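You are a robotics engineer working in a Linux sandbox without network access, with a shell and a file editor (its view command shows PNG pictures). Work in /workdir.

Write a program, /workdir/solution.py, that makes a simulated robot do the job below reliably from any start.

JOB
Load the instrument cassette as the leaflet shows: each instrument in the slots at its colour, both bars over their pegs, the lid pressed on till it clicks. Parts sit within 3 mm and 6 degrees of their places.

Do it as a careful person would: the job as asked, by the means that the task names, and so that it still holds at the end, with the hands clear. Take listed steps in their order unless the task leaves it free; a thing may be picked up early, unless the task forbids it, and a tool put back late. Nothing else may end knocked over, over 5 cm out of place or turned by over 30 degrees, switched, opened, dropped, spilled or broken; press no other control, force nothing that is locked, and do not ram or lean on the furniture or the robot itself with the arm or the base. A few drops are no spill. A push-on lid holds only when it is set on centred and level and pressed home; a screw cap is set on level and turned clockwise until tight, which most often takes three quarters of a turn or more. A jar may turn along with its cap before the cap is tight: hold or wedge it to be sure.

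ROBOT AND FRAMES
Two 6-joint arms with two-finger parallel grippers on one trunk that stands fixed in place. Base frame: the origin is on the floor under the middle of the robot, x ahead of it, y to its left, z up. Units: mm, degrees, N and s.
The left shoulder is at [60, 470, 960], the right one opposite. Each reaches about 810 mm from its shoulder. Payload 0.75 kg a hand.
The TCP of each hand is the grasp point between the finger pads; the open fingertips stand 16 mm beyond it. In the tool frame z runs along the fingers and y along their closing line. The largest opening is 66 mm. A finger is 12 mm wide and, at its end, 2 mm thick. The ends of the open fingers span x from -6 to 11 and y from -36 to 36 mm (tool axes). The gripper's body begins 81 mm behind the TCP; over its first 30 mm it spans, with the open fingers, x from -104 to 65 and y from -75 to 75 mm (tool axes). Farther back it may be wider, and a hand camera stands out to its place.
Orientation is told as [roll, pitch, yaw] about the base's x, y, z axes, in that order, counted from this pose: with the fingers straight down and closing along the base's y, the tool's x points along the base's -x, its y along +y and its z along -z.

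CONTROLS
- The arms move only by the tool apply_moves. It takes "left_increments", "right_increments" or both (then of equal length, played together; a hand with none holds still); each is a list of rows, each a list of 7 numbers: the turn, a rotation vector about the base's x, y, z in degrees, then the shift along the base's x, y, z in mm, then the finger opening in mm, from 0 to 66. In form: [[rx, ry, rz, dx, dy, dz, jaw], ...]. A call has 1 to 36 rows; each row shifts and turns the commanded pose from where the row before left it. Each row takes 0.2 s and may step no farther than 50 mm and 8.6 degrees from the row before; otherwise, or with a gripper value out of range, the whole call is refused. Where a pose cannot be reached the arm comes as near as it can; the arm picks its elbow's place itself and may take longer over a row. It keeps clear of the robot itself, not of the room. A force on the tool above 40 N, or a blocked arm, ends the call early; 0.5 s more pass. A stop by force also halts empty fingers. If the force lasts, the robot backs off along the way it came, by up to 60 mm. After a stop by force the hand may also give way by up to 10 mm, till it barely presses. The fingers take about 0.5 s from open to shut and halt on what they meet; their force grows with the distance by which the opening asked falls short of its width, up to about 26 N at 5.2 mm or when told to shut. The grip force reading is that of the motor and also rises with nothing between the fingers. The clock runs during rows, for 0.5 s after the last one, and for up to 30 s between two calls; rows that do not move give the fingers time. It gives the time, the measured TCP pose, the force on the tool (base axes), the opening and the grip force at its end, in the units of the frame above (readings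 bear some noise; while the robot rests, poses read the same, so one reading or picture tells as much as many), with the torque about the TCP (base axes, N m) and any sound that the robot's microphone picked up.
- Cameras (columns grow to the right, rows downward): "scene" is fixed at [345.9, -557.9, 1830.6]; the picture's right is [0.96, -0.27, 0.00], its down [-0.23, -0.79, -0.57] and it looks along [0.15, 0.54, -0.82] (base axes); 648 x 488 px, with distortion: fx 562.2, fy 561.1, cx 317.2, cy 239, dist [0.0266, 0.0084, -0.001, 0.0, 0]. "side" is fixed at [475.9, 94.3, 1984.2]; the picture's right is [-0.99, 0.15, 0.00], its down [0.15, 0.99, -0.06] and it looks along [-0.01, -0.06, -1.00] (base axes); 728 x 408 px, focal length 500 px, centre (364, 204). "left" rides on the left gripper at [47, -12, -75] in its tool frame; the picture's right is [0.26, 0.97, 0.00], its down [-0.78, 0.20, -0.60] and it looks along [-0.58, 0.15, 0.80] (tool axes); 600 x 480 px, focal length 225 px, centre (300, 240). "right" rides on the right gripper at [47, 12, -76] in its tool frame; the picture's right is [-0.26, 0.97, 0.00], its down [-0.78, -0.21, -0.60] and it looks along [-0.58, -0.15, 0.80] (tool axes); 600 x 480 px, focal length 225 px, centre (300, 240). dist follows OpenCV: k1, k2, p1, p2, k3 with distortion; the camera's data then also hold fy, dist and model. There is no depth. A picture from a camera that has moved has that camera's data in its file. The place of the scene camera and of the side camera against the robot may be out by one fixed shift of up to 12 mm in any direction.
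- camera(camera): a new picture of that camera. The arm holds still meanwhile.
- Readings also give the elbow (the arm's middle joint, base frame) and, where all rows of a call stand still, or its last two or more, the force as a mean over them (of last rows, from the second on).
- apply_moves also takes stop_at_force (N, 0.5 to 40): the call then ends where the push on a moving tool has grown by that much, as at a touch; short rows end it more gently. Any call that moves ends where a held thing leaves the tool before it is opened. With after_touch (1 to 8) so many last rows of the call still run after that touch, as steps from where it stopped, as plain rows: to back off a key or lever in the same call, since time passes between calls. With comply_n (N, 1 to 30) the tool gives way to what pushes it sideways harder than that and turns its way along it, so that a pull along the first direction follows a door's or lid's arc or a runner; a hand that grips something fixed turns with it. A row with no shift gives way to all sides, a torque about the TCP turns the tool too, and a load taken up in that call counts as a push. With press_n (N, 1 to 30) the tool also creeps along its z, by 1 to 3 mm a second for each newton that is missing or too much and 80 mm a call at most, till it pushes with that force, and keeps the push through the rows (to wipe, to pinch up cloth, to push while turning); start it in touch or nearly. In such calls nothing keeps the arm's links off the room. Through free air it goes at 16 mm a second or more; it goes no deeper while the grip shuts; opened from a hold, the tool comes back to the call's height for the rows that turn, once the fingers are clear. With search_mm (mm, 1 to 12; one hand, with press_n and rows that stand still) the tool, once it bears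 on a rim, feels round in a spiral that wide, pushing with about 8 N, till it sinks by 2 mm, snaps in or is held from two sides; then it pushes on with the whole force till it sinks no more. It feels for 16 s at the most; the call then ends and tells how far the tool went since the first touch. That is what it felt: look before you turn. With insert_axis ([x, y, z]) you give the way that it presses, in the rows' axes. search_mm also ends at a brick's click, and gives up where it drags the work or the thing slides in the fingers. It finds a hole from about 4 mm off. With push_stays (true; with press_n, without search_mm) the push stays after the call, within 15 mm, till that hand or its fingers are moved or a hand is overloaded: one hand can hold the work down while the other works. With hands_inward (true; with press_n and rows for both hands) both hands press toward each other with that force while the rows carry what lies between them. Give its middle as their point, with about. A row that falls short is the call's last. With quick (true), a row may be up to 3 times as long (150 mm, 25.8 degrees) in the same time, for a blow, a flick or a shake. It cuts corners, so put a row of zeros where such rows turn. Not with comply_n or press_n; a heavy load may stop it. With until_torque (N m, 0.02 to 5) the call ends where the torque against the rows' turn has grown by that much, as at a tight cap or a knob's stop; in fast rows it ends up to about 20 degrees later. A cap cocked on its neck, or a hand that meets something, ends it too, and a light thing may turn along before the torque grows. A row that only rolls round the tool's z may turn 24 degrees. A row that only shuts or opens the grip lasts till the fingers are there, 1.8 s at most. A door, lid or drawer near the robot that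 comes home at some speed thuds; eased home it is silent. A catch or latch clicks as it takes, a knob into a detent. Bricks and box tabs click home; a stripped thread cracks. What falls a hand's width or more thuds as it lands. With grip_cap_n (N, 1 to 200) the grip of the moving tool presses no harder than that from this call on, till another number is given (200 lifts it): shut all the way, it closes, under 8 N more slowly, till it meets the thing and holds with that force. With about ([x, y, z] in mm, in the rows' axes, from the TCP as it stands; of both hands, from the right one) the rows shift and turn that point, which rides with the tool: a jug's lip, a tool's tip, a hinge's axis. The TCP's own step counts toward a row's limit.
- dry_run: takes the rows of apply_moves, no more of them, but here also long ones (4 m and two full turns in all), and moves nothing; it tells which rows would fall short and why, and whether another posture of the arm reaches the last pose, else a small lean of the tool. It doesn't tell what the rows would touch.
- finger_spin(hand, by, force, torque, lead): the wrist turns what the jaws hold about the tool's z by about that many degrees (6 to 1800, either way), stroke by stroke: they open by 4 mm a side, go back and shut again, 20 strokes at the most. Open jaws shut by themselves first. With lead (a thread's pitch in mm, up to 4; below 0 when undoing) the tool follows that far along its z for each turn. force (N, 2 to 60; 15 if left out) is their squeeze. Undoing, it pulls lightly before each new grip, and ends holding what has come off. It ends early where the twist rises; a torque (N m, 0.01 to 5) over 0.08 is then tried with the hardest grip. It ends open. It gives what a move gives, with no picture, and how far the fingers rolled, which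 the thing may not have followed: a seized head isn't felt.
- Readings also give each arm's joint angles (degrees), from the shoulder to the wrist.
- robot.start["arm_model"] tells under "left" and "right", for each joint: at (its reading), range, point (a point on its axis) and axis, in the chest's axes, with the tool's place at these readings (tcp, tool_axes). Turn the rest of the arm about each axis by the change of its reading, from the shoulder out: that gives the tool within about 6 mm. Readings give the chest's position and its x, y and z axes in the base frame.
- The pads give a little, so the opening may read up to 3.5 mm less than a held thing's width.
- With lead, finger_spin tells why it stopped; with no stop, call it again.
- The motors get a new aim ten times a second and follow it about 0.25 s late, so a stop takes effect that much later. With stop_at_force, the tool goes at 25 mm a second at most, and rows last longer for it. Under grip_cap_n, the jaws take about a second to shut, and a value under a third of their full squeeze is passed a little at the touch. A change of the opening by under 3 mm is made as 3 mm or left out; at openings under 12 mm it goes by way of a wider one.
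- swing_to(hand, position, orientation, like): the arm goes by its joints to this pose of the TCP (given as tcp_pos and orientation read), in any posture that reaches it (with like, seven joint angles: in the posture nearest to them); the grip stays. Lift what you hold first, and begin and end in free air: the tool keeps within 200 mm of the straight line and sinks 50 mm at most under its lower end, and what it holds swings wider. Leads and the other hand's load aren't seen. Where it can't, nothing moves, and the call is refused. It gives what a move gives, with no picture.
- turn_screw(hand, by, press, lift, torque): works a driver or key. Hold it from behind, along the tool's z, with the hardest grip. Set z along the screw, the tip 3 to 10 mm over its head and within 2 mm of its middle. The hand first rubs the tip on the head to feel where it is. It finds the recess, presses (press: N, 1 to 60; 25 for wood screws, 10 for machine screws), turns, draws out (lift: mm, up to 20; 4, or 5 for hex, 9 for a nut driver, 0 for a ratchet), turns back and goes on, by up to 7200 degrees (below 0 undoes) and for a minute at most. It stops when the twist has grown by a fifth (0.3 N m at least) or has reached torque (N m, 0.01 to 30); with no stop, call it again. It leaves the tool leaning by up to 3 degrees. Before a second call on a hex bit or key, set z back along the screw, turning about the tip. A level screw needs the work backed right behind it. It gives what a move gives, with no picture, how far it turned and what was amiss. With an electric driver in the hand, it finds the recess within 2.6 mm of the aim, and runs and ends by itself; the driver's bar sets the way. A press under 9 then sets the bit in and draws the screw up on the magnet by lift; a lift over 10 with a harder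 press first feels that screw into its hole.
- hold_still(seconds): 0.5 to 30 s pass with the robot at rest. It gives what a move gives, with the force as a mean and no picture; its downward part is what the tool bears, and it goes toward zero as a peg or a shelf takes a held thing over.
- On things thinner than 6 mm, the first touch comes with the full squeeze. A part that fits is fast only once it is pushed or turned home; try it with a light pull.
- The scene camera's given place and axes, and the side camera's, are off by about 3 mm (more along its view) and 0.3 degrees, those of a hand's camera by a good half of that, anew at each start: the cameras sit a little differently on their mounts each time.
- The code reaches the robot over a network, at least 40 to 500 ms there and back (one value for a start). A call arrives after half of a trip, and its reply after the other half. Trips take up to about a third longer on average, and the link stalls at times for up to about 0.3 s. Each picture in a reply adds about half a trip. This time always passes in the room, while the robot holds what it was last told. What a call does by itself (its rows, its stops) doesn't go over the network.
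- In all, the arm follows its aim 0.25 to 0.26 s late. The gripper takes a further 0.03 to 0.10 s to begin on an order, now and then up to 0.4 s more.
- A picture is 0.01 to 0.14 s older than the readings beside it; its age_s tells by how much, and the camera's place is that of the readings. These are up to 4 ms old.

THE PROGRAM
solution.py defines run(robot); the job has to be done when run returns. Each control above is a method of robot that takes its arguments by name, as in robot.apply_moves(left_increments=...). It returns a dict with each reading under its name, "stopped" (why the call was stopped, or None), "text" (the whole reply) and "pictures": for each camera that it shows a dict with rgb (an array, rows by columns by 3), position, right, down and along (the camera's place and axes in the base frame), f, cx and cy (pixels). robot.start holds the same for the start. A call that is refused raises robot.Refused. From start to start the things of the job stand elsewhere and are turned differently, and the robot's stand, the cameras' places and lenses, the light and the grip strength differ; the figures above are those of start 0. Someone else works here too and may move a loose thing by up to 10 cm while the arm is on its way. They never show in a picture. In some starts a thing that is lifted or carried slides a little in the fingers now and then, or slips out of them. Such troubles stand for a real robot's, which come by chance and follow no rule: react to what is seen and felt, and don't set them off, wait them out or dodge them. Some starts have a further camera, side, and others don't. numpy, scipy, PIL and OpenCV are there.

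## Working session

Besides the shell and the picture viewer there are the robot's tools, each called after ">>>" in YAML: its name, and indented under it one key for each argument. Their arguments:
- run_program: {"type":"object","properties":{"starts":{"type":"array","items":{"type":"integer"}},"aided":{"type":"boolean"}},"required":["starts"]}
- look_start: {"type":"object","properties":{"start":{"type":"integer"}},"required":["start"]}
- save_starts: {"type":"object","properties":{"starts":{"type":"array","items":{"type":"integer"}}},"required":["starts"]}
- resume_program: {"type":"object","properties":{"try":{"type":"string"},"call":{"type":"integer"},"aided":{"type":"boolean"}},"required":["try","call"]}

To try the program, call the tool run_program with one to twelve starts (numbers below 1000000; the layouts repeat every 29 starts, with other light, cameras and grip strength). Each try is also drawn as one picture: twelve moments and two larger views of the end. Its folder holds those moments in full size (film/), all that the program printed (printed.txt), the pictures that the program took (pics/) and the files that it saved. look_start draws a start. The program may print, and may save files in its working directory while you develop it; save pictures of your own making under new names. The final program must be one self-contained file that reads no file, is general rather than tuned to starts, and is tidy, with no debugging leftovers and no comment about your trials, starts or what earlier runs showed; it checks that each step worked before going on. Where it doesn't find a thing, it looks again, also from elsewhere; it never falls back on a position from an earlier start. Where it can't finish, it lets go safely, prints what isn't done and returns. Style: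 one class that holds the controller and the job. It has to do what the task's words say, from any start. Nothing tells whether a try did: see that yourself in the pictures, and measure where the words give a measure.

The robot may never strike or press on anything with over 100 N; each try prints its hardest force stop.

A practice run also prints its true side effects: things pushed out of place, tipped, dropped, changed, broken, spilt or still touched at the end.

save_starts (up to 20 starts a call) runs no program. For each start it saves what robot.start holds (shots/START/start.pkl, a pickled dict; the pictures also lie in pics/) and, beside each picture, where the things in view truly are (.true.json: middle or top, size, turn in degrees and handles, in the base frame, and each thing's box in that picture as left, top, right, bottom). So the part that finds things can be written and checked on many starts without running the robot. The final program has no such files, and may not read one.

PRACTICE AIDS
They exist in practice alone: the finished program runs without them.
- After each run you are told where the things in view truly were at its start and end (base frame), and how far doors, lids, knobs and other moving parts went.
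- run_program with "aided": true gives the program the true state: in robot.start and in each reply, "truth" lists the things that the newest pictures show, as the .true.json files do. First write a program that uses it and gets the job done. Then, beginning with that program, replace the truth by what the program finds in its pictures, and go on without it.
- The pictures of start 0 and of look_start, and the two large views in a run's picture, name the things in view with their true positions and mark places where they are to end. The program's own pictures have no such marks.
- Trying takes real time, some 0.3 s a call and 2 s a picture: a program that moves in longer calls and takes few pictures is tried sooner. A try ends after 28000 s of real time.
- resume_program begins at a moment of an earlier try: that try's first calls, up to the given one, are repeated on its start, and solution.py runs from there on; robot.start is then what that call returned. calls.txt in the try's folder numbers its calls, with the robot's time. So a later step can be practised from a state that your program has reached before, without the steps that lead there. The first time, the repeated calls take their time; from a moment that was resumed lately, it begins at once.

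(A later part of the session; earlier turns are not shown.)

```bash
cd /workdir && cat src/e_plan.py src/f_job.py
```

```text
    # ---------------------------------------------------------------- looking around

    @staticmethod
    def posture(head, lean, roll=0.0):
        """Fingers leaning toward the heading with the camera on top, rolled about that heading."""
        return turn(z=head) @ turn(x=roll) @ turn(y=-lean) @ turn(z=180) @ FINGERS_DOWN

    def vantage(self, arm, point, distance, head, lean=28.0, row=215.0):
        """A reachable pose that shows the point in that row of the picture, as steeply as may be."""
        picture = self.robot.start["pictures"][arm.name]
        sight = unit([0.0, (row - picture["cy"]) / picture["f"], 1.0]) * distance
        outward = unit((point - carry(arm.base, arm.points[1]))[:2])
        for extra in range(0, 60, 4):
            goal = turn(outward[1] * extra, -outward[0] * extra) @ self.posture(head, lean)
            goal[:3, 3] = point - carry(goal @ arm.mount, sight)
            if self.solve(arm, goal, spare=8) is not None:
                return goal
        return None

    def look(self, arm):
        """A picture from the hand, used first to keep the calibration and the cassette's pose up to date."""
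        view = self.snap(arm.name)
        view.floor = not self.lid_in_the_way(arm) and self.sight_floor(arm, view)
        return view

    def lid_in_the_way(self, arm):
        lid = self.parts[-1]
        return arm.load is lid or (lid.pose is not None and length((lid.pose - self.cassette)[:2, 3]) < 150)

    def park(self, arm):
        """Take the arm out of the way, ahead of its shoulder."""
        shoulder = arm.points[1]
        goal = arm.base @ shift(shoulder[0] + 290, 0.9 * shoulder[1], shoulder[2] + 170)
        self.travel(arm, goal @ self.posture(-np.sign(shoulder[1]) * 90, 15))
        arm.parked = True

    def find_cassette(self):
        """Scan the table for the row of tags and make the cassette's frame the common one."""
        arm = self.left
        for x, y in [(470, 70), (400, 70), (560, 70), (470, 250), (470, -110)]:
            goal = self.vantage(arm, carry(arm.base, (x, y, arm.points[1][2] - 50)), 330, arm.head, row=130)
            if goal is None:
                continue
            self.travel(arm, goal)
            found = self.find_tags(self.snap(arm.name))
            if found is not None:
                for each in self.arms.values():
                    each.base = inverse(found[0]) @ each.base
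                self.slots = {colour: (k - 2.5) * SLOT_PITCH for k, colour in enumerate(found[1])}
                return
        raise RuntimeError("the cassette wasn't found")

    def study_floor(self, arm):
        """Look at the cassette's floor from several sides to calibrate the arm."""
        for turned, lean, distance in [(0, 28, 270), (45, 28, 200), (20, 45, 170), (-20, 20, 170), (0, 25, 140)]:
            goal = self.vantage(arm, np.zeros(3), distance, arm.head + turned, lean)
            if goal is not None:
                self.travel(arm, goal)
                self.look(arm)
        if len(arm.sightings) < 2:
            raise RuntimeError("the %s hand couldn't see the cassette's floor" % arm.name)

    def survey(self, wanted):
        """Look round the board, nearest places first, until each of the wanted parts has been seen."""
        places = [carry(self.cassette, (x, y, 10)) for x, y in
                  [(50, 200), (70, 0), (20, -200), (50, 340), (-90, 100), (200, 200), (200, -100), (20, -340)]]
        if wanted[0].pose is not None:
            last = wanted[0].pose[:3, 3]
            places = [last] + sorted(places, key=lambda place: length(place - last))
        for place in places:
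            arm = self.left if carry(inverse(self.cassette), place)[1] > -140 else self.right
            goal = self.vantage(arm, place, 270, arm.head)
            if goal is not None:
                self.take_over(arm)
                self.set_jaw(arm, 66, rest=1)
                self.travel(arm, goal)
                view = self.look(arm)
                wanted = [part for part in wanted
                          if not self.spot(view, part, shift(*place) @ self.bearing(part), 200)]
            if not wanted:
                return
        raise RuntimeError("not found: " + ", ".join(part.name for part in wanted))

    def bearing(self, part):
        """The way that the part pointed when last seen, or else the way that it is to point."""
        return turn(z=heading((self.cassette @ part.home if part.pose is None else part.pose)[:, 0]))

    def take_over(self, arm):
        """Leave the board to this arm."""
        other = self.right if arm is self.left else self.left
        if not other.parked:
            self.park(other)

    # ---------------------------------------------------------------- keeping clear

    @staticmethod
    def finger_points(jaw):
        finger = filled(BLADE, (3, 2, 24)) + (0, jaw / 2, 0)
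        return np.vstack([finger, finger * (1, -1, 1)])

    def obstacles(self, skipped):
        """Boxes (pose, half sizes) that stand on the board, but for what is gripped of the skipped part."""
        boxes = [(shift(), RIM * (1, 1, 0))]
        for side in (1, -1):
            boxes += [(shift(x=side * (RIM[0] - 1.5)), (1.5, RIM[1], RIM[2])),
                      (shift(y=side * (RIM[1] - 1.5)), (RIM[0], 1.5, RIM[2])),
                      (shift(x=side * COMB_X), (4, PEG_Y + 4, COMB_TOP)),
                      (shift(side * COMB_X, PEG_Y), (2.5, 2.5, PEG_TOP)),
                      (shift(side * COMB_X, -PEG_Y), (2.5, 2.5, PEG_TOP))]
        boxes = [(self.cassette @ pose, half) for pose, half in boxes]
        for part in self.parts:
            if part.pose is not None and part is not skipped:
                boxes.append((part.pose, part.half))
                if part.kind == "lid":
                    boxes.append((part.pose @ PLATE, RIM * (1, 1, 0)))
        return boxes

    def clearance(self, tool, jaw, part, pose):
        """How far the hand is above everything, when at the part that lies at this pose."""
        fingers, body = carry(tool, self.finger_points(jaw)), carry(tool, self.body)
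        ground = min(BOARD, carry(pose, part.hull)[:, 2].min())
        points = np.vstack([fingers, body - (0, 0, 5)])
        margins = np.repeat([1.5, 7.0], [len(fingers), len(body)])[:, None]
        least = points[:, 2].min() - ground
        boxes = self.obstacles(part) + [(pose @ PLATE, RIM * (1, 1, 0))] * (part.kind == "lid")
        for i, (box, half) in enumerate(boxes + self.stands):
            local = carry(inverse(box), points)
            over = np.all(np.abs(local[:, :2]) < margins + half[:2], 1)
            over[:len(fingers)] &= i < len(boxes)
            if over.any():
                least = min(least, local[over, 2].min() - half[2])
        return least

    def raised(self, arm, tool, margin=14.0):
        """The pose lifted until hand and load are above everything."""
        points = [self.finger_points(arm.jaw), self.body]
        if arm.load is not None:
            points.append(carry(arm.held, arm.load.hull))
            if arm.load.kind == "lid":
                points.append(carry(arm.held @ PLATE, block(-RIM * (1, 1, 0) - (0, 0, TAB_DEPTH), RIM * (1, 1, 0))))
        top = max(box[2, 3] + half[2] for box, half in self.obstacles(arm.load))
        return self.lifted(arm, tool, max(0.0, top + margin - carry(tool, np.vstack(points))[:, 2].min()))

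    def lifted(self, arm, tool, rise):
        """The pose so much higher, and drawn in toward the shoulder if the arm's reach needs it."""
        tool = shift(z=rise) @ tool
        inward = unit(carry(arm.base, arm.points[1])[:2] - tool[:2, 3])
        for step in range(0, 150, 2):
            if self.solve(arm, shift(*inward * step) @ tool, spare=1) is not None:
                return shift(*inward * step) @ tool
        return tool

    def travel(self, arm, goal):
        """Rise clear of everything and go to the goal; by the joints if the way is long."""
        arm.parked = False
        goal = self.raised(arm, goal)
        q = self.solve(arm, goal)
        if q is None:
            raise RuntimeError("a pose is out of the %s arm's reach" % arm.name)
        if arm.aim is None:
            self.swing(arm, q)
        elif np.abs(q - arm.q).max() > (150 if arm.load else 70):
            self.move(arm, self.raised(arm, self.tool(arm)), self.raised(arm, self.tool(arm), 70), stride=36)
            high = self.solve(arm, self.raised(arm, goal, 70), q)
            self.swing(arm, q if high is None else high)
            self.move(arm, goal, stride=36)
        else:
            self.move(arm, self.raised(arm, self.tool(arm)), goal, stride=36)

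    # ---------------------------------------------------------------- choosing a grip

    def new_grip(self, part, side, offset, lean, roll, skew, depth):
        """The tool in the part's frame, and the part in the hand once the fingers have squared it up."""
        tool = shift(offset) @ self.posture(side + skew, lean, roll) @ shift(*-PAD)
        tool = shift(z=-depth - carry(tool, BLADE[:2])[:, 2].min()) @ tool
        held, across = inverse(tool), 0 if side % 180 else 1
        if part.kind == "instrument":
            square = np.cross(held[:3, 0], unit(held[:3, 0] * (1, 0, 1)))
        else:
            square = np.cross(held[:3, across], (0, np.sign(held[1, across]), 0))
        square *= np.degrees(np.arcsin(length(square))) / max(length(square), 1e-9)
        held = shift(*PAD) @ turn(*square) @ shift(*-PAD) @ held
        held[1, 3] = 0.0
        return SimpleNamespace(tool=tool, held=held, width=2 * part.half[across], jaw=None,
                               extra=0.15 * (abs(roll) + abs(skew)), middle=np.array([offset, 0.0, 0.0]))

    def reaches(self, arm, tool):
        """Joint readings for the pose if the arm can come down to it from above, or None."""
        q = self.solve(arm, shift(z=20) @ tool, spare=3)
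        return None if q is None else self.solve(arm, tool, q, spare=3)

    def goals(self, arm, part):
        """Where to put the part, each with a cost: its place, or else a stop from which to take it anew."""
        home = self.cassette @ part.home
        if part.kind == "instrument":
            return [(abs(roll), home @ turn(x=roll)) for roll in (0, 10, -10, 20, -20)]
        goals = [(0, home), (0, home @ turn(z=180))]
        if part.kind == "bar":
            goals += [(25, self.cassette @ turn(z=corner) @ shift(60, 0, RIM[2] + part.half[2]) @ turn(z=angle))
                      for corner in (45, 135, 225, 315) for angle in (90, -90)]
        elif arm is self.right:
            outward = heading(home[:3, 3] - carry(arm.base, arm.points[1]))
            for short, angle in product((15, 35, 55, 70), outward + np.add.outer((0, 90, 180, 270), (15, -15)).ravel()):
                goals.append((10 + short / 8 + abs(wrapped(angle - heading(part.pose[:, 0]))) / 15,
                              shift(*home[:3, 3] + carry(turn(z=outward), (-short, 0, 5))) @ turn(z=angle)))
        return [(cost, goal) for cost, goal in goals if cost == 0 or length((goal - part.pose)[:3, 3]) > 40]

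    def plan(self, part):
        """The arm, grip and goal that cost least of those within reach and clear of everything."""
        options = []
        for arm in self.arms.values():
            outward = part.pose[:3, 3] - carry(arm.base, arm.points[1])
            if length(outward) > 850:
                continue
            for side, offset, lean, roll, skew, depth in product(
                    (0, 180, 90, 270) if part.kind == "lid" else (0, 180), GRIP_OFFSETS[part.kind],
                    (30, 22, 36, 41, 45, 12), (0, -6, 6, -13, 13, -20, 20), (0, -8, 8, -16, 16, -24, 24),
                    TIP_DEPTHS[part.kind]):
                facing = np.cos(np.radians(side + heading(part.pose[:, 0]) - heading(outward)))
                cost = (6 * (arm is self.right) + 6 * (side % 180 != 0) + 40 * (facing < -0.2) + 0.25 * abs(offset)
                        + 0.3 * abs(lean - 30) + (roll ** 2 + skew ** 2) / 25 + 0.2 * abs(roll) + 0.4 * abs(skew)
                        - 4 * depth)
                options.append((cost, arm, (side, offset, lean, roll, skew, depth)))
        best = np.inf, None
        for cost, arm, option in sorted(options, key=lambda option: option[0]):
            if cost >= best[0]:
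                break
            grip = self.new_grip(part, *option)
            tool = part.pose @ grip.tool
            first = self.reaches(arm, tool)
            if first is None:
                continue
            jaws = (min(grip.width + grip.extra + slack, 66.0) for slack in (12, 8, 5))
            grip.jaw = next((jaw for jaw in jaws if self.clearance(tool, jaw, part, part.pose) > 0.5), None)
            for more, goal in self.goals(arm, part) if grip.jaw else ():
                tool = shift(z=DROP[part.kind]) @ goal @ inverse(grip.held)
                last = self.reaches(arm, tool) if cost + more < best[0] else None
                if (last is not None and abs(last[5] - first[5]) < 150
                        and self.clearance(tool, grip.width + 4, part, goal) > 0.5):
                    best = cost + more, (arm, grip, inverse(self.cassette) @ goal)
        if best[1] is None:
            raise RuntimeError("no way to reach the " + part.name)
        return best[1]

    # ---------------------------------------------------------------- handling

    @staticmethod
    def ends(part, held):
        """The two points of the part that have to be in place, in the tool's frame."""
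        return carry(held, [(SPAN[part.kind], 0, 0), (-SPAN[part.kind], 0, 0)])

    def still_there(self, arm, part, within):
        """Look at the part again. False if it isn't where the grip was planned."""
        before = part.pose
        if not self.spot(self.look(arm), part, before, 30):
            self.survey([part])
            return False
        step = gap(part.pose, before)
        return length(step[:2]) < within and abs(step[5]) < 6

    def pick(self, arm, part, grip):
        """Take the part and lift it. False if it turned out to lie elsewhere."""
        self.take_over(arm)
        self.set_jaw(arm, grip.jaw + 8 if grip.jaw < 58 else 66, rest=1)
        self.travel(arm, part.pose @ grip.tool)
        if not self.still_there(arm, part, 6):
            return False
        points = carry(inverse(grip.tool), grip.middle + [(20, 0, 0), (-20, 0, 0)])
        above = shift(z=part.half[2] + TIP_DEPTHS[part.kind][0] + 4)
        self.move(arm, self.lifted(arm, part.pose @ grip.tool, above[2, 3]))
        if not self.still_there(arm, part, 3):
            return False
        self.set_jaw(arm, grip.jaw, rest=1)
        self.move(arm, shift(z=-6) @ above @ part.pose @ grip.tool)
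        self.settle(arm, shift(z=-6) @ above @ part.pose @ grip.tool, points, 1.2, 3.0)
        self.settle(arm, part.pose @ grip.tool, points, 1.5, 1.2, tries=3)
        slip = gap(self.tool(arm), part.pose @ grip.tool)[:3] @ self.tool(arm)[:3, :3]
        self.set_jaw(arm, 0)
        if not -4.5 < arm.width - grip.width < 3 + grip.extra:
            raise RuntimeError("the fingers didn't close on the " + part.name)
        arm.load, arm.held = part, shift(-slip[0], 0, -slip[2]) @ grip.held
        self.move(arm, self.lifted(arm, self.tool(arm), 14), stride=8)
        return True

    def check_load(self, arm):
        view = self.look(arm)
        if arm.width < 5 or not self.spot_in_hand(arm, view):
            raise RuntimeError("the %s isn't in the hand" % arm.load.name)

    def place(self, arm, goal):
        """Set the load down at the goal (in the cassette's frame) and let go."""
        part = arm.load

        def target(rise):
            return self.cassette @ shift(z=rise) @ goal @ inverse(arm.held)

        self.travel(arm, target(0))
        self.check_load(arm)
        self.move(arm, self.raised(arm, target(0), 8), target(HOVER[part.kind] + 3))
        self.check_load(arm)
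        self.settle(arm, target(HOVER[part.kind]), self.ends(part, arm.held), AIM[part.kind], 1.5, tries=10)
        self.settle(arm, target(DROP[part.kind]), self.ends(part, arm.held), 1.5, 1.2, tries=2)
        self.let_go(arm)

    def let_go(self, arm):
        """Open the fingers just enough, and rise."""
        if arm.load is not None:
            arm.load.pose, arm.load = self.tool(arm) @ arm.held, None
        self.set_jaw(arm, min(max(arm.width + 7, arm.jaw), 66))
        clear = self.lifted(arm, self.tool(arm), 15)
        self.move(arm, clear, self.raised(arm, clear), stride=14)

    def misplacement(self, part):
        """Sideways distance, height and turn of the part from its place."""
        step = gap(inverse(self.cassette) @ part.pose, part.home)
        return length(step[:2]), step[2], abs(wrapped(heading(part.pose[:, 0]) - heading((self.cassette @ part.home)[:, 0]), 180))

    def in_place(self, part):
        aside, height, turned = self.misplacement(part)
        return aside < 2.2 and abs(height) < 4 and turned < 3

    def load(self, part):
        """Bring the part to its place, and again if a look shows that it didn't get there."""
        for _ in range(8):
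            arm = None
            try:
                arm, grip, goal = self.plan(part)
                if not self.pick(arm, part, grip):
                    continue
                self.place(arm, goal)
                self.set_jaw(arm, min(grip.width + 30, 66), rest=2)
                self.still_there(arm, part, 3)
                if self.in_place(part):
                    part.done = True
                    return
            except RuntimeError as trouble:
                print("%s: %s" % (part.name, trouble))
                if arm is not None:
                    self.let_go(arm)
                self.survey([part])
        raise RuntimeError("the %s couldn't be put in its place" % part.name)

    def prepare(self):
        self.park(self.right)
        self.find_cassette()
        for part in self.parts[:6]:
            part.home = shift(0, self.slots[part.colour], SLOT_Z)
        for part, side in zip(self.parts[6:8], (1, -1)):
            part.home = shift(side * COMB_X, 0, 23.5) @ turn(z=-90)
        self.parts[-1].home = shift(z=RIM[2] + 2) @ inverse(PLATE)
        for arm in (self.right, self.left):
            self.take_over(arm)
            self.study_floor(arm)
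        self.survey(self.parts)
        for part in self.parts[:-1]:
            self.stands.append((part.pose, (part.half[0] - 12, 16, 3 if part.kind == "instrument" else -2)))
```

```bash
cd /workdir && cat src/debug.py src/x_job.py off.py; ls runs; ls src
```

```text
import pickle, traceback, time
np.set_printoptions(linewidth=200, precision=2, suppress=True)
def p6(T): return np.round(np.append(T[:3,3], [np.degrees(np.arcsin(T[2,1])), np.degrees(np.arcsin(T[2,0])), heading(T[:,0])]), 1)
class Dbg(CassetteLoader):
    def __init__(s, robot):
        s.V = []; s.calls = 0; s.tag = ''; s.truth = None; s.f = open('log.txt', 'w'); s.last_holes = s.last_floor = s.last_fit = None
        super().__init__(robot)
    def log(s, *a): print('%3d' % s.calls, *a, file=s.f, flush=True)
    def say(s, *a): s.log(*a); print(*a)
    def accept(s, reply):
        super().accept(reply); s.calls += 1
        extra = [l for l in reply.get('text', '').split('\n') if l and not l.startswith(('left', 'right', 'chest', 'time'))]
        if reply['stopped'] or any(w in l for l in extra for w in ('click', 'thud', 'sound', 'crack')): s.say('   !!', s.calls, reply['stopped'], '|', extra)
        elif extra: s.log('   text', extra)
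    def snap(s, name):
        r = s.robot.camera(camera=name); s.calls += 1; v = s.new_view(name, r['pictures'][name]); s.truth = r.get('truth')
        a = s.arms.get(name)
        s.V.append(dict(name=name, tag=s.tag, pic=r['pictures'][name], truth=s.truth, call=s.calls, view=v, q=a and a.q, width=a and a.width, mount=a and a.mount, tools={k: s.tool(b) for k, b in s.arms.items()},
                        cassette=s.cassette, held=a and a.held, load=a and a.load and a.load.name, parts={p.name: p.pose for p in s.parts}, fits=[]))
        v.index = len(s.V) - 1
        return v
    def sight_floor(s, arm, view):
        s.last_holes = s.last_floor = None; c = s.cassette; e = super().sight_floor(arm, view)
        s.log('    floor v%d' % view.index, arm.name[0], s.last_holes, s.last_floor, 'mount', gap(arm.mount, arm.given_mount)[:3])
        if c is not s.cassette: s.say('  CASSETTE MOVED', p6(s.cassette))
        return e
    def spot(s, view, part, near, radius):
        s.last_fit = s.last_holes = None; ok = super().spot(view, part, near, radius)
        s.log('   spot v%d' % view.index, part.name, ok and p6(inverse(s.cassette) @ part.pose), s.last_fit and s.last_fit[0] or s.last_holes)
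        s.V[view.index]['fits'].append((part.name, part.pose if ok else None))
        return ok
    def spot_in_hand(s, arm, view):
        s.last_fit = s.last_holes = None; h = arm.held; ok = super().spot_in_hand(arm, view)
        s.log('   hand v%d' % view.index, ok, 'change', gap(inverse(h) @ arm.held, np.eye(4)), 'at', p6(inverse(s.cassette) @ s.tool(arm) @ arm.held), 'w', arm.width, s.last_fit and s.last_fit[0] or s.last_holes)
        s.V[view.index]['fits'].append((arm.load.name, s.tool(arm) @ arm.held if ok else None))
        return ok
    def plan(s, part):
        t = time.time(); arm, grip, goal = r = super().plan(part); z = grip.tool[:3, 2]
        s.log('PLAN', part.name, arm.name, 'z', z, 'y', grip.tool[:3, 1], 'off', grip.middle[0], 'jaw', round(grip.jaw, 1), 'goal', p6(goal), round(time.time() - t, 1)); s.tag = part.name
        return r
    def settle(s, arm, goal, points, across, height, tries=6):
        e = lambda: (carry(s.tool(arm), points) - carry(goal, points)).ravel()
        e0 = e(); c = s.calls; ok = super().settle(arm, goal, points, across, height, tries)
        s.log('   settle', ok, s.calls - c, e0.round(1), '->', e().round(1), 'F', s.reply.get(arm.name + '_wrist_force'))
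        return ok
    def set_jaw(s, arm, opening, rest=4, **o):
        super().set_jaw(arm, opening, rest, **o)
        if rest > 2: s.log('   jaw', round(opening, 1), arm.width, s.reply.get(arm.name + '_grip_force'))
    def load(s, part):
        c = s.calls; n = len(s.V)
        try: super().load(part)
        finally: s.say('LOADED' if part.done else 'FAILED', part.name, np.round(s.misplacement(part), 1), 'calls', c, s.calls, 'pics', len(s.V) - n)
    def dump(s):
        for d in s.V:
            v = d.pop('view'); d['pose'] = v.pose
        pickle.dump(dict(V=s.V, slots=s.slots, start={k: v for k, v in s.robot.start.items()}, arms={k: vars(a) for k, a in s.arms.items()}), open('log.pkl', 'wb'))
def run(robot):
    k = Dbg(robot)
    try: body(k)
    finally: k.dump()
def body(k):
    k.prepare()
    k.take_over(k.left)
    G=shift(130,20,170)@k.posture(-10,92)
    if k.solve(k.left,G) is not None: k.travel(k.left,G); k.tag='leaflet'; k.snap('left')
    for p in k.parts: k.load(p)
    k.park(k.left); k.park(k.right)
from core import *
import pickle,glob,sys
np.set_printoptions(linewidth=200,precision=2,suppress=True)
def load(run):
    L=pickle.load(open(glob.glob(f'/workdir/runs/{run}')[0]+'/log.pkl','rb')); k=CassetteLoader(SimpleNamespace(start=L['start'])); k.L=L
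    for n,a in L['arms'].items(): vars(k.arms[n]).update(a)
    return k
def view(k,i,final=False):
    d=k.L['V'][i]; a=k.arms.get(d['name']); m=a and a.mount
    if a: a.q,a.width=d['q'],d['width']
    v=k.new_view(d['name'],d['pic']); v.index=i; v.tag=d['tag']; v.truth=d['truth']
    if not final: v.pose=d['pose']
    return v
def img(v,gain=True):
    im=v.rgb[:,:,::-1]; im=im*(235/np.percentile(im,99) if gain else 1); return np.ascontiguousarray(im.clip(0,255).astype(np.uint8))
def pts(im,uv,col=(0,0,255),r=1,k=1,o=(0,0)):
    for p in np.reshape(uv,(-1,2)):
        if np.abs(p).max()<5000: cv2.circle(im,tuple(np.round(((p-o+.5)*k-.5)*16).astype(int)),int(r*16),col,-1,cv2.LINE_AA,4)
def sheet(ims,n,name='a',labels=None):
    h=max(i.shape[0] for i in ims); w=max(i.shape[1] for i in ims); ims=[cv2.copyMakeBorder(i,0,h-i.shape[0],0,w-i.shape[1],0) for i in ims]
    for i,l in zip(ims,labels or []): cv2.putText(i,str(l),(3,14),0,.5,(0,255,255),1)
    while len(ims)%n: ims.append(ims[0]*0)
    cv2.imwrite(f'/workdir/v/{name}.png',np.vstack([np.hstack(ims[i:i+n]) for i in range(0,len(ims),n)]))
def show(k,i,crop=None,z=1):
    v=view(k,i); im=img(v); d=k.L['V'][i]; P={p.name:p for p in k.parts}
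    o=np.array(crop[:2]) if crop else np.zeros(2)
    if crop: im=im[crop[1]:crop[3],crop[0]:crop[2]]
    im=cv2.resize(im,None,fx=z,fy=z,interpolation=cv2.INTER_CUBIC)
    for n,T in d.get('fits',[]):
        if T is not None: cv2.polylines(im,[cv2.convexHull((((project(v,carry(T,P[n].hull))-o+.5)*z-.5)*16).astype(np.int32))],True,(0,0,255),1,cv2.LINE_AA,4)
    pts(im,project(v,carry(d['cassette'],[(x,y,27.5) for x in(34,-34) for y in(79,-79)])),(0,255,0),1.5,z,o)
    return im
002_start1
004_start2
005_start2
006_start0
006_start11
006_start2
007_start2
007_start5
007_start7
008_start2
008_start5
009_start2
010_start2
011_start17
011_start2
011_start24
012_start2
013_start2
014_start2
a_base.py
b_motion.py
c_vision.py
d_parts.py
debug.py
e_plan.py
f_job.py
x_data.py
x_fric.py
x_job.py
x_rep.py
```

```bash
cd /workdir && ls runs/014_start2 | head -30; cat runs/014_start2/printed.txt; grep -n "" runs/014_start2/log.txt | sed -n '150,330p' | cut -c1-230
```

```text
calls.txt
film
film.png
log.pkl
log.txt
pics
printed.txt
solution.py
LOADED green instrument [ 0.6 -1.3  0. ] calls 48 78 pics 5
LOADED red instrument [ 0.2 -1.   0. ] calls 78 104 pics 5
LOADED blue instrument [ 0.7 -0.9  0.1] calls 104 126 pics 5
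LOADED orange instrument [ 1.4 -1.3  0. ] calls 126 151 pics 5
LOADED purple instrument [ 0.2 -0.9  0.1] calls 151 177 pics 5
LOADED yellow instrument [ 1.  -1.9  0. ] calls 177 205 pics 5
LOADED first bar [0.5 0.7 0.1] calls 205 233 pics 5
LOADED second bar [0.6 0.4 0. ] calls 233 347 pics 20
LOADED lid [0.1 2.8 0. ] calls 347 380 pics 5
150:233 LOADED first bar [0.5 0.7 0.1] calls 205 233 pics 5
151:233 PLAN second bar left z [ 0.59  0.18 -0.79] y [-0.   -0.97 -0.22] off 0.0 jaw 28.0 goal [-34.    0.   23.5   0.    0.  -90. ] 0.2
152:236     floor v49 l (25, 32, 110, 11, 15) [ 0.17  0.22  0.14 -0.01 -0.1   0.02] mount [-1.99 -0.82  0.67]
153:236    spot v49 second bar [145.2  -6.8   7.9  -0.8   0.1 -90. ] (298, 292, 300, 1.05)
154:238     floor v50 l None None mount [-1.99 -0.82  0.67]
155:238    spot v50 second bar [145.1  -5.7   8.2  -0.8   1.1 -90.1] (300, 288, 300, 0.66)
156:241    settle True 1 [ 0.4 -1.4  2.3  0.6 -1.4  2.5] -> [-0.6 -0.6 -0.2 -0.5 -0.6  0.3] F [-4.8, 2.9, -0.4]
157:243    settle True 2 [-0.6 -0.6  8.8 -0.5 -0.6  9.3] -> [-0.9 -0.3 -0.1 -0.7 -0.3  0.5] F [-3.2, 1.9, 0.4]
158:244    jaw 0 12.9 32.9
159:247     floor v51 l (22, 60, 190, 11, 20) [-0.01  0.01 -0.14  0.15 -0.1   0.03] mount [-2.18 -0.81  0.52]
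160:247    hand v51 True change [-3.07 -0.73 -0.05  0.02 -0.14 -0.26] at [-35.1   2.5  52.1   0.1   0.1 -89.9] w 12.9 (243, 210, 261, 0.45)
161:249     floor v52 l (32, 63, 191, 11, 19) [ 0.04  0.26  0.1   0.09 -0.09  0.05] mount [-2.32 -0.91  0.74]
162:249    hand v52 True change [-0.66 -0.02 -0.44  0.05 -0.46  0.05] at [-34.8   0.9  39.1   0.    0.7 -90. ] w 12.9 (242, 201, 260, 0.6)
163:251    settle True 2 [-0.8  0.9  4.6 -0.8  0.9  2.6] -> [ 0.1 -0.1  0.1 -0.2 -0.1 -1.9] F [-1.2, 1.5, 0.9]
164:253    settle False 2 [ 0.1 -0.1  9.1 -0.2 -0.1  7.1] -> [-0.3 -0.8  5.9  0.1 -0.8  4. ] F [-1.0, 0.0, 6.7]
165:254    jaw 19.9 19.9 0.2
166:257     floor v53 l (39, 92, 234, 17, 25) [-0.05 -0.09  0.04 -0.02  0.05 -0.  ] mount [-2.17 -0.85  0.65]
167:257    spot v53 second bar [-34.7  -1.   28.6   0.4   2.  -90.1] (290, 241, 300, 0.92)
168:257 PLAN second bar left z [ 0.5   0.   -0.87] y [-0. -1. -0.] off 0.0 jaw 26.0 goal [-34.    0.   23.5   0.    0.  -90. ] 0.2
169:260     floor v54 l (49, 88, 223, 20, 24) [-0.03 -0.04  0.07  0.04 -0.07 -0.05] mount [-2.18 -0.86  0.61]
170:260    spot v54 second bar [-34.3  -1.4  28.3   0.4   1.4 -90.3] (290, 241, 300, 1.01)
171:262     floor v55 l (42, 83, 220, 18, 24) [-0.17  0.06  0.04  0.04  0.01  0.02] mount [-2.23 -0.87  0.66]
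172:262    spot v55 second bar [-34.5  -0.8  28.8   0.3   1.8 -90.2] (293, 243, 300, 0.98)
173:264    settle True 0 [ 0.6  0.2 -0.8  0.6  0.2 -0.8] -> [ 0.6  0.2 -0.8  0.6  0.2 -0.8] F [-0.8, -0.9, 1.0]
174:265    settle True 1 [0.6 0.2 8.2 0.6 0.2 8.2] -> [0.  0.8 0.9 0.  0.8 1.3] F [0.9, -1.0, 1.6]
175:266    jaw 0 12.9 32.7
176:269     floor v56 l (21, 65, 196, 12, 22) [ 0.14  0.05  0.19  0.05 -0.04  0.01] mount [-2.2  -0.85  0.62]
177:269    hand v56 True change [-1.41 -1.17  0.56  0.43 -1.14  0.11] at [-34.8   1.7  53.    0.4   1.4 -90. ] w 12.9 (224, 194, 233, 0.95)
178:271     floor v57 l (29, 63, 196, 12, 21) [ 0.03  0.11  0.    0.04 -0.03  0.01] mount [-2.2  -0.86  0.68]
179:271    hand v57 True change [-0.78  0.07  0.32  0.38 -0.82  0.19] at [-34.4   0.2  40.3   0.5   0.8 -89.5] w 12.9 (223, 175, 234, 1.11)
180:281    settle True 10 [ 0.3  0.2  5.9 -1.2  0.1  3.6] -> [ 0.1  0.5 -0.3 -0.   0.5 -1.5] F [3.1, -2.8, -0.7]
181:283    settle False 2 [ 0.1  0.5  8.7 -0.   0.5  7.5] -> [ 0.3 -0.4  3.1  0.2 -0.4  2.4] F [-1.8, 1.8, 4.7]
182:284    jaw 19.9 19.9 0.1
183:287     floor v58 l (45, 90, 238, 20, 26) [-0.02  0.04 -0.14  0.02 -0.03 -0.01] mount [-2.19 -0.86  0.65]
184:287    spot v58 second bar [-33.3  -5.5  33.    0.5   1.9 -90.1] (271, 227, 272, 0.4)
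185:287 PLAN second bar left z [ 0.5   0.   -0.87] y [-0. -1. -0.] off 0.0 jaw 26.0 goal [-34.    0.   23.5   0.    0.  -90. ] 0.2
186:290     floor v59 l (50, 85, 220, 20, 23) [ 0.03 -0.09  0.   -0.03 -0.02 -0.  ] mount [-2.22 -0.85  0.69]
187:290    spot v59 second bar [-32.8  -8.1  35.9   0.2   1.4 -90.2] (300, 238, 300, 0.2)
188:292     floor v60 l (48, 84, 217, 20, 24) [-0.22  0.14 -0.07  0.01  0.04  0.03] mount [-2.23 -0.86  0.7 ]
189:292    spot v60 second bar [-33.   -7.8  36.    0.4   1.5 -90.2] (300, 242, 300, 0.03)
190:296    settle True 2 [-0.4 -1.5  0.6 -0.3 -1.5  0.5] -> [ 0.3  0.7 -2.4  0.2  0.7 -2.2] F [1.0, -1.9, -1.5]
191:298    settle True 2 [0.3 0.7 6.6 0.2 0.7 6.8] -> [-1.1  0.1  0.  -0.9  0.1  0.4] F [-1.1, 0.2, 1.1]
192:299    jaw 0 12.9 33.2
193:302     floor v61 l (29, 66, 193, 12, 21) [ 0.13 -0.1   0.18  0.04 -0.05 -0.03] mount [-2.25 -0.84  0.67]
194:302    hand v61 True change [-0.87 -0.16  0.18  0.35 -1.12  0.27] at [-32.    0.7  53.1   0.4   1.1 -89.5] w 12.9 (213, 163, 227, 0.04)
195:304     floor v62 l (28, 63, 196, 12, 21) [-0.09  0.08 -0.13  0.05  0.01 -0.01] mount [-2.21 -0.84  0.57]
196:304    hand v62 True change [-0.44 -0.01  0.08  0.21 -0.28  0.06] at [-34.7  -0.3  42.    0.8   0.6 -90. ] w 12.9 (216, 168, 227, 0.1)
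197:309    settle True 5 [-0.6 -0.3  7.4 -0.7 -0.3  5.7] -> [ 0.1 -0.2 -0.  -0.2 -0.2 -0.6] F [3.3, -3.2, -0.7]
198:311    settle False 2 [ 0.1 -0.2  9.  -0.2 -0.2  8.4] -> [ 0.9 -1.4  6.9  0.2 -1.4  6.2] F [-4.7, 4.5, 9.9]
199:312    jaw 19.9 19.9 0.0
200:315     floor v63 l (34, 89, 238, 18, 27) [ 0.   -0.08  0.02 -0.01 -0.01 -0.01] mount [-2.25 -0.85  0.63]
201:315    spot v63 second bar [-33.9  -1.5  33.    0.2   0.9 -89.6] (276, 224, 276, -0.0)
202:315 PLAN second bar left z [ 0.5   0.   -0.87] y [-0. -1. -0.] off 0.0 jaw 26.0 goal [-34.    0.   23.5   0.    0.  -90. ] 0.2
203:318     floor v64 l (50, 88, 223, 21, 24) [ 0.02  0.04 -0.04  0.02 -0.02 -0.03] mount [-2.19 -0.88  0.51]
204:318    spot v64 second bar [-33.6  -3.   34.    0.2   0.3 -89.8] (300, 246, 300, 0.1)
205:320     floor v65 l (49, 86, 223, 20, 24) [-0.11 -0.04 -0.14  0.02 -0.01 -0.03] mount [-2.25 -0.89  0.56]
206:320    spot v65 second bar [-33.7  -3.   33.9   0.5   0.3 -89.8] (300, 252, 300, -0.03)
207:322    settle True 0 [ 0.7 -0.5 -2.   0.7 -0.5 -1.9] -> [ 0.7 -0.5 -2.   0.7 -0.5 -1.9] F [0.6, -0.7, 0.3]
208:325    settle True 3 [ 0.7 -0.5  7.   0.7 -0.5  7.1] -> [ 0.8 -0.9 -0.7  0.8 -0.9 -0.2] F [2.9, -1.1, -0.3]
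209:326    jaw 0 12.9 33.1
210:329     floor v66 l (25, 66, 197, 12, 21) [0.05 0.01 0.01 0.02 0.03 0.02] mount [-2.17 -0.85  0.49]
211:329    hand v66 True change [-0.95 -0.12  0.13  0.23 -1.02  0.24] at [-34.3   0.5  52.4   0.2   1.  -89.9] w 12.9 (200, 169, 227, -0.27)
212:331     floor v67 l (28, 64, 200, 12, 22) [ 0.07 -0.01  0.02  0.03 -0.01  0.01] mount [-2.19 -0.84  0.51]
213:331    hand v67 True change [ 0.02  0.02 -0.04  0.06 -0.05  0.02] at [-34.6   1.1  37.6  -0.4  -0.1 -89.7] w 12.9 (219, 177, 227, -0.11)
214:341    settle False 10 [-0.1  1.1  1.9 -1.1  1.1  2.3] -> [-1.3  0.7 -1.2 -0.6  0.7 -0.5] F [0.6, -1.3, -1.3]
215:343    settle True 2 [-1.3  0.7  7.8 -0.6  0.7  8.5] -> [ 0.9  0.6 -2.1  0.2  0.6 -0.1] F [-1.0, 3.0, 0.4]
216:344    jaw 19.9 19.9 0.0
217:347     floor v68 l (50, 94, 236, 22, 25) [-0.1  -0.02 -0.17 -0.01  0.01 -0.02] mount [-2.16 -0.86  0.46]
218:347    spot v68 second bar [-33.6  -0.4  23.9   0.4  -0.1 -90. ] (300, 250, 300, 0.08)
219:347 LOADED second bar [0.6 0.4 0. ] calls 233 347 pics 20
220:347 PLAN lid right z [-0.5   0.   -0.87] y [ 0.  1. -0.] off 0.0 jaw 27.0 goal [  0.    0.   42.5   0.    0.  -90. ] 0.0
221:351     floor v69 r None None mount [ 2.25  1.36 -0.81]
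222:351    spot v69 lid [  20.6 -221.4   12.9    0.1    0.   -90.1] (25, 146, 164, 10, 10)
223:353     floor v70 r None None mount [ 2.25  1.36 -0.81]
224:353    spot v70 lid [  20.6 -221.7   12.9    0.1    0.   -90.1] (25, 145, 163, 10, 10)
225:355    settle True 0 [ 0.3 -0.5 -0.8  0.4 -0.5 -0.8] -> [ 0.3 -0.5 -0.8  0.4 -0.5 -0.8] F [-0.1, 0.5, 1.6]
226:358    settle True 3 [ 0.3 -0.5  9.2  0.4 -0.5  9.2] -> [ 0.5 -0.3  0.8  0.6 -0.3  0.7] F [2.0, 1.5, -0.8]
227:359    jaw 0 15.4 33.3
228:362    hand v71 True change [-0.23 -0.02  0.04  0.39  0.16  0.12] at [ -1.3  -0.6  68.4   0.3  -0.3 -89.9] w 15.4 (29, 131, 152, 8, 9)
229:364    hand v72 True change [-0.   -0.   -0.   -0.01 -0.01 -0.  ] at [  0.2   0.6  55.4  -0.2   0.3 -90.1] w 15.4 (30, 131, 152, 8, 9)
230:374    settle False 10 [-0.1  0.6  0.4  0.4  0.6 -0.6] -> [1.1 0.7 1.2 2.  0.7 1. ] F [-3.5, -3.2, -3.4]
231:376    settle False 2 [ 1.1  0.7 13.2  2.   0.7 13. ] -> [ 0.3 -0.   4.   0.3 -0.   1.1] F [-4.4, -5.2, -0.3]
232:377    jaw 22.4 22.4 0.2
233:380    spot v73 lid [ -0.1  -0.1  45.3  -0.1  -0.  -90. ] (21, 149, 169, 10, 10)
234:380 LOADED lid [0.1 2.8 0. ] calls 347 380 pics 5
```

View /workdir/runs/014_start2/film.png

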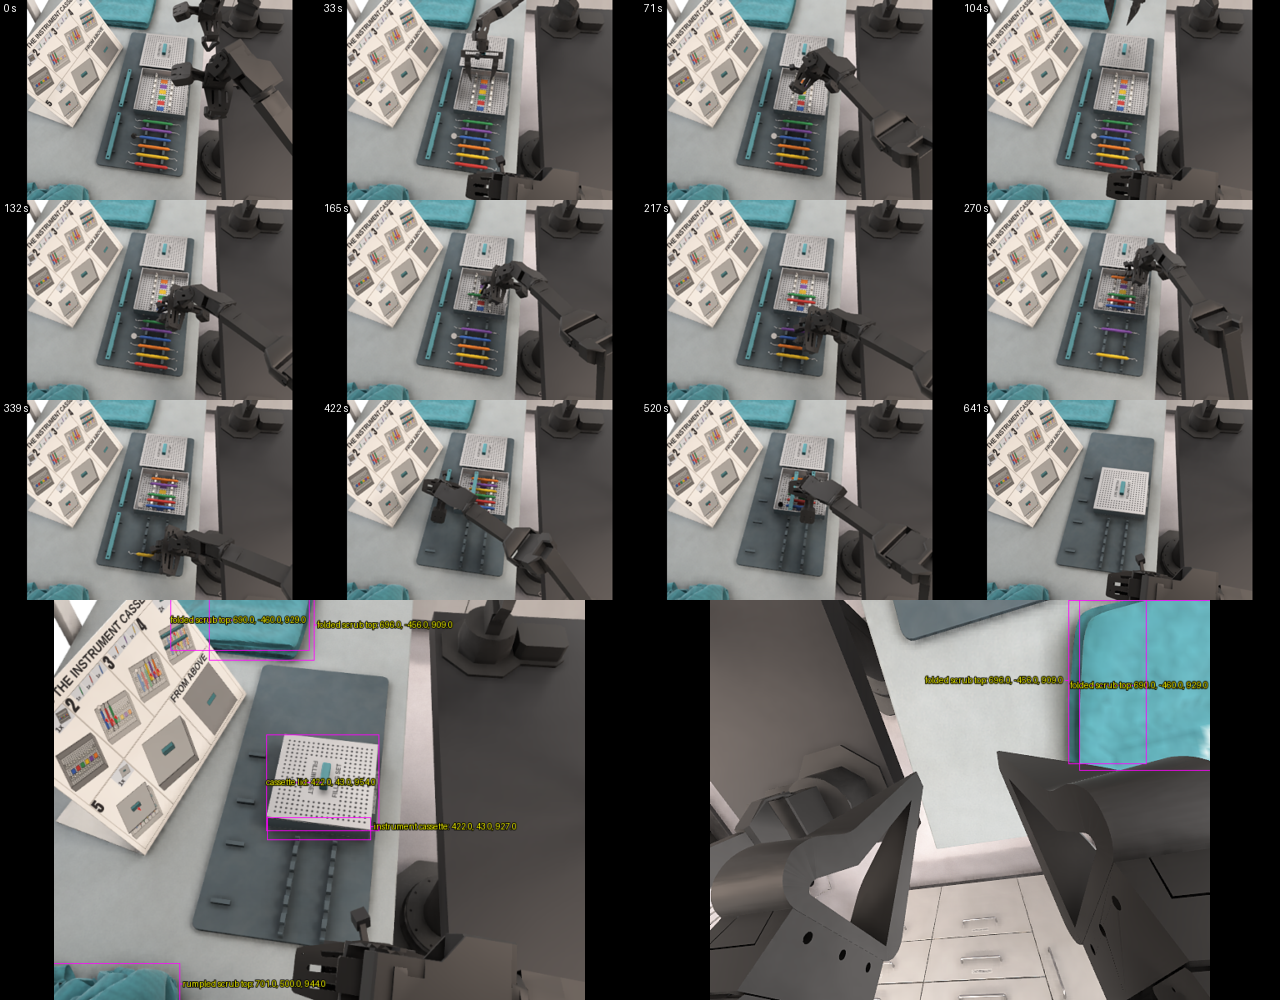

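```bash
cd /workdir && sed -n '1,150p' runs/014_start2/log.txt | cut -c1-200 | grep -v "floor v" | sed -n '20,140p'; tail -12 runs/014_start2/calls.txt | cut -c1-200
```

```text
 65    hand v17 True change [ 0.17  0.06 -0.15 -0.01  0.14 -0.11] at [ 0.2 10.1 27.6 -0.4 -0.4 -0.5] w 9.4 (186, 170, 190, -0.67)
 73    settle True 8 [ 0.2 -2.7  2.4  0.2 -2.1  2.8] -> [-0.6  0.4  0.1 -0.6  0.2  0.5] F [2.0, -2.6, -0.9]
 74    settle True 1 [-0.6  0.4 10.6 -0.6  0.2 11. ] -> [ 0.8  0.6 -0.5  0.8  0.5 -0.1] F [-2.2, 2.4, 0.0]
 75    jaw 16.4 16.4 0.0
 78    spot v18 green instrument [ 0.5 12.6 11.7  0.3 -0.  -0. ] (277, 221, 300, -0.15)
 78 LOADED green instrument [ 0.6 -1.3  0. ] calls 48 78 pics 5
 78 PLAN red instrument left z [ 0.5   0.   -0.87] y [-0. -1. -0.] off 0.0 jaw 23.0 goal [ 0.  37.5 13.   0.   0.   0. ] 0.1
 81    spot v19 red instrument [  0.  281.3   9.5   0.2   0.2   0.1] (299, 290, 300, 1.24)
 83    spot v20 red instrument [ -0.  281.3  10.4   0.1   0.4   0.1] (300, 273, 300, 1.04)
 85    settle True 0 [ 0.4 -0.6  0.1  0.4 -0.5 -0. ] -> [ 0.4 -0.6  0.1  0.4 -0.5 -0. ] F [0.8, -0.1, 1.2]
 87    settle True 2 [ 0.4 -0.6 11.6  0.4 -0.5 11.5] -> [ 0.2 -0.5  0.3  0.2 -0.5  1. ] F [0.6, 0.1, 1.4]
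 88    jaw 0 9.4 33.0
 91    hand v21 True change [ 0.73 -0.37  1.01 -0.03 -0.28 -0.12] at [ 0.  38.6 54.   0.4  0.3  0. ] w 9.4 (189, 146, 190, -0.26)
 93    hand v22 True change [ 0.06 -0.06  0.21  0.03  0.15  0.06] at [-0.4 35.6 28.2 -0.4 -0.5 -0.2] w 9.4 (189, 133, 193, -0.1)
 99    settle True 6 [-0.4 -2.1  2.9 -0.4 -1.8  3.6] -> [ 0.1 -0.5 -0.1  0.1 -0.6  0.6] F [0.2, -2.0, -0.4]
100    settle True 1 [ 0.1 -0.5 10.4  0.1 -0.6 11.1] -> [ 0.4 -0.8  0.1  0.4 -0.7  1.3] F [-1.8, 1.6, 0.8]
101    jaw 16.4 16.4 0.1
104    spot v23 red instrument [-0.1 37.4 12.   0.3  0.  -0. ] (295, 227, 300, -0.0)
104 LOADED red instrument [ 0.2 -1.   0. ] calls 78 104 pics 5
104 PLAN blue instrument left z [ 0.5   0.   -0.87] y [-0. -1. -0.] off 0.0 jaw 23.0 goal [ 0.  62.5 13.   0.   0.   0. ] 0.1
107    spot v24 blue instrument [  0.1 188.3  10.5   0.3   0.1   0.1] (300, 280, 300, 0.76)
109    spot v25 blue instrument [  0.1 188.2  11.4   0.2   0.5  -0. ] (300, 270, 300, 0.33)
112    settle True 1 [ 0.4  1.6 -0.6  0.4  1.4 -0.6] -> [-0.7  0.5 -1.3 -0.7  0.4 -1. ] F [0.2, 0.2, 1.0]
113    settle True 1 [-0.7  0.5 10.2 -0.7  0.4 10.5] -> [-0.7  0.6 -0.8 -0.7  0.8 -0.1] F [-0.1, 1.2, 0.4]
114    jaw 0 9.4 33.0
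117    hand v26 True change [ 0.49 -0.26  0.07 -0.04 -0.19  0.05] at [ 0.  63.4 55.5  0.2  0.2  0. ] w 9.4 (190, 150, 195, -0.29)
119    hand v27 True change [ 0.17 -0.14 -0.01 -0.05  0.07 -0.  ] at [ 0.5 61.3 27.8 -0.2  0.  -0.1] w 9.4 (191, 152, 192, -0.33)
120    settle True 1 [ 0.5 -1.3  2.9  0.5 -1.2  2.8] -> [-0.4  0.6 -0.5 -0.4  0.6 -0.2] F [0.1, 0.5, 0.3]
122    settle False 2 [-0.4  0.6 10.  -0.4  0.6 10.3] -> [-0.3 -0.1 -1.8 -0.3 -0.  -0.8] F [1.6, -1.6, -0.9]
123    jaw 16.4 16.4 0.0
126    spot v28 blue instrument [-0.7 62.4 12.1  0.3 -0.1  0.1] (290, 252, 300, -0.21)
126 LOADED blue instrument [ 0.7 -0.9  0.1] calls 104 126 pics 5
126 PLAN orange instrument left z [ 0.5   0.   -0.87] y [-0. -1. -0.] off 0.0 jaw 23.0 goal [  0.  -62.5  13.    0.    0.    0. ] 0.1
129    spot v29 orange instrument [  0.3 219.4   9.6   0.3   0.2   0.1] (300, 281, 300, 1.26)
131    spot v30 orange instrument [ -0.1 219.6  10.6   0.1   0.8   0.1] (299, 275, 300, 1.04)
133    settle True 0 [ 0.2 -0.1  0.2  0.2 -0.4  0.1] -> [ 0.2 -0.1  0.2  0.2 -0.4  0.1] F [0.0, 0.6, 2.2]
135    settle True 2 [ 0.2 -0.1 11.7  0.2 -0.4 11.6] -> [-0.6  0.3 -1.5 -0.6  0.1 -0.7] F [2.0, -1.1, -0.6]
136    jaw 0 9.4 33.0
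139    hand v31 True change [ 0.74 -0.44  0.44  0.02 -0.44 -0.33] at [  1.1 -62.6  55.    0.2   0.1  -0.4] w 9.4 (187, 135, 193, 0.35)
141    hand v32 True change [-0.09  0.07  0.34 -0.04 -0.04  0.  ] at [  1.2 -62.1  26.3  -0.3   0.3   0.1] w 9.4 (189, 152, 193, 0.14)
146    settle True 5 [1.2 0.4 1.4 1.2 0.3 1.1] -> [-0.4  0.4 -0.2 -0.4  0.4 -0.1] F [0.3, -1.5, 0.1]
147    settle True 1 [-0.4  0.4 10.3 -0.4  0.4 10.4] -> [-1.2  0.3 -0.1 -1.2  0.4  0.5] F [-2.5, 3.4, 1.1]
148    jaw 16.4 16.4 0.1
151    spot v33 orange instrument [ -1.4 -62.6  11.7   0.2   0.3  -0. ] (294, 217, 300, 0.13)
151 LOADED orange instrument [ 1.4 -1.3  0. ] calls 126 151 pics 5
151 PLAN purple instrument left z [ 0.5   0.   -0.87] y [-0. -1. -0.] off 0.0 jaw 23.0 goal [  0.  -37.5  13.    0.    0.    0. ] 0.1
154    spot v34 purple instrument [  0.2 157.4  10.1   0.3   0.2   0.1] (300, 294, 300, 0.87)
156    spot v35 purple instrument [  0.1 157.3  10.8   0.1   0.8   0.1] (300, 269, 300, 0.54)
158    settle True 0 [-0.2  0.   0.1 -0.2  0.  -0. ] -> [-0.2  0.   0.1 -0.2  0.  -0. ] F [-0.1, 0.0, 0.8]
161    settle False 3 [-0.2  0.  11.6 -0.2  0.  11.5] -> [ 1.3 -1.3  2.4  1.3 -1.2  2.4] F [2.9, -2.3, -0.3]
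162    jaw 0 9.4 33.0
165    hand v36 True change [-0.1  -0.39  0.37 -0.02  0.05  0.05] at [  3.5 -35.4  53.2   0.1  -0.1   0.6] w 9.4 (186, 143, 189, -0.2)
167    hand v37 True change [ 0.02 -0.05  0.44 -0.05  0.15 -0.03] at [ -1.  -37.9  26.7  -0.1   0.   -0.4] w 9.4 (187, 158, 189, -0.41)
171    settle True 4 [-1.  -0.7  1.7 -1.  -0.2  1.7] -> [0.1 0.7 0.7 0.1 0.6 0.3] F [0.1, 0.4, -1.6]
173    settle True 2 [ 0.1  0.7 11.2  0.1  0.6 10.8] -> [-0.4  0.2 -0.9 -0.4  0.2 -0.6] F [-1.2, 0.0, 0.5]
174    jaw 16.4 16.4 0.1
177    spot v38 purple instrument [ -0.2 -37.4  12.1   0.4   0.    0.1] (280, 224, 300, -0.21)
177 LOADED purple instrument [ 0.2 -0.9  0.1] calls 151 177 pics 5
177 PLAN yellow instrument left z [ 0.5   0.   -0.87] y [-0. -1. -0.] off 0.0 jaw 23.0 goal [  0.  -12.5  13.    0.    0.    0. ] 0.1
180    spot v39 yellow instrument [ -0.  250.3   9.8   0.2   0.1   0.1] (296, 285, 300, 1.31)
182    spot v40 yellow instrument [ -0.2 250.6  10.6   0.1   0.8   0.2] (300, 269, 300, 1.03)
184    settle True 0 [-0.4 -0.1 -0.9 -0.4 -0.2 -0.8] -> [-0.4 -0.1 -0.9 -0.4 -0.2 -0.8] F [0.6, -0.1, 1.2]
187    settle True 3 [-0.4 -0.1 10.6 -0.4 -0.2 10.7] -> [ 0.6 -0.8  0.4  0.6 -0.5  0.8] F [1.7, 0.5, -1.9]
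188    jaw 0 9.4 32.5
191    hand v41 True change [-0.3  -0.18  0.24 -0.06 -0.05 -0.46] at [  0.3 -11.7  52.6  -0.1   0.1  -0.5] w 9.4 (187, 152, 191, -0.34)
193    hand v42 True change [ 1.22 -0.01  0.07 -0.    0.13  0.07] at [  1.4 -13.2  28.6  -0.1  -0.3  -0.3] w 9.4 (182, 150, 191, -0.3)
199    settle True 6 [ 1.4 -0.9  3.5  1.4 -0.6  3.8] -> [0.1 0.2 0.1 0.1 0.2 0.9] F [1.4, -3.0, -1.0]
201    settle False 2 [ 0.1  0.2 10.6  0.1  0.2 11.4] -> [ 0.1  0.3  0.7  0.1 -0.   1.9] F [-0.1, 0.8, 1.9]
202    jaw 16.4 16.4 0.0
205    spot v43 yellow instrument [ -0.7 -13.2  11.1   0.2   0.2   0. ] (298, 235, 300, 0.37)
205 LOADED yellow instrument [ 1.  -1.9  0. ] calls 177 205 pics 5
205 PLAN first bar left z [ 0.5   0.   -0.87] y [-0. -1. -0.] off 0.0 jaw 26.0 goal [ 34.    0.   23.5   0.    0.  -90. ] 0.1
211    spot v44 first bar [145.3 192.4   8.7   0.8  -0.4 -90. ] (299, 292, 300, 1.01)
213    spot v45 first bar [145.2 193.7   8.7   0.6   0.4 -89.9] (291, 265, 294, 0.71)
215    settle True 0 [-0.8  0.4 -1.1 -0.5  0.4 -1.1] -> [-0.8  0.4 -1.1 -0.5  0.4 -1.1] F [1.4, -0.3, -0.1]
218    settle False 3 [-0.8  0.4  7.9 -0.5  0.4  7.9] -> [-1.   1.3 -3.6 -1.2  1.3 -3.3] F [0.9, -0.2, -1.5]
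219    jaw 0 12.9 32.5
222    hand v46 True change [ 0.27 -0.01 -0.1  -0.08 -0.33 -0.17] at [ 33.5   0.7  57.5  -0.1   0.2 -90.1] w 12.9 (216, 184, 218, -0.32)
224    hand v47 True change [-0.39 -0.03  0.01  0.02 -0.64  0.13] at [ 34.3  -0.6  37.2  -0.    0.8 -89.6] w 12.9 (199, 151, 221, -0.31)
227    settle True 3 [ 0.9 -0.6  2.8 -0.3 -0.7  0.6] -> [-0.5 -0.2 -0.4  0.4 -0.2 -1.1] F [2.4, -2.1, -1.5]
229    settle True 2 [-0.5 -0.2  8.6  0.4 -0.2  7.9] -> [-0.1  1.  -1.6 -0.5  1.  -0.8] F [-0.7, 1.4, 1.5]
230    jaw 19.9 19.9 0.1
233    spot v48 first bar [ 33.6   0.3  24.2   0.3  -0.2 -90.1] (300, 251, 300, 0.12)
233 LOADED first bar [0.5 0.7 0.1] calls 205 233 pics 5
371 619.5 s apply_moves
372 620.9 s apply_moves
373 622.3 s apply_moves
374 623.7 s apply_moves
375 625.9 s apply_moves
376 627.5 s apply_moves
377 629.1 s apply_moves
378 631.5 s apply_moves
379 632.7 s apply_moves
380 632.7 s camera
381 635.0 s apply_moves
382 641.0 s apply_moves
```

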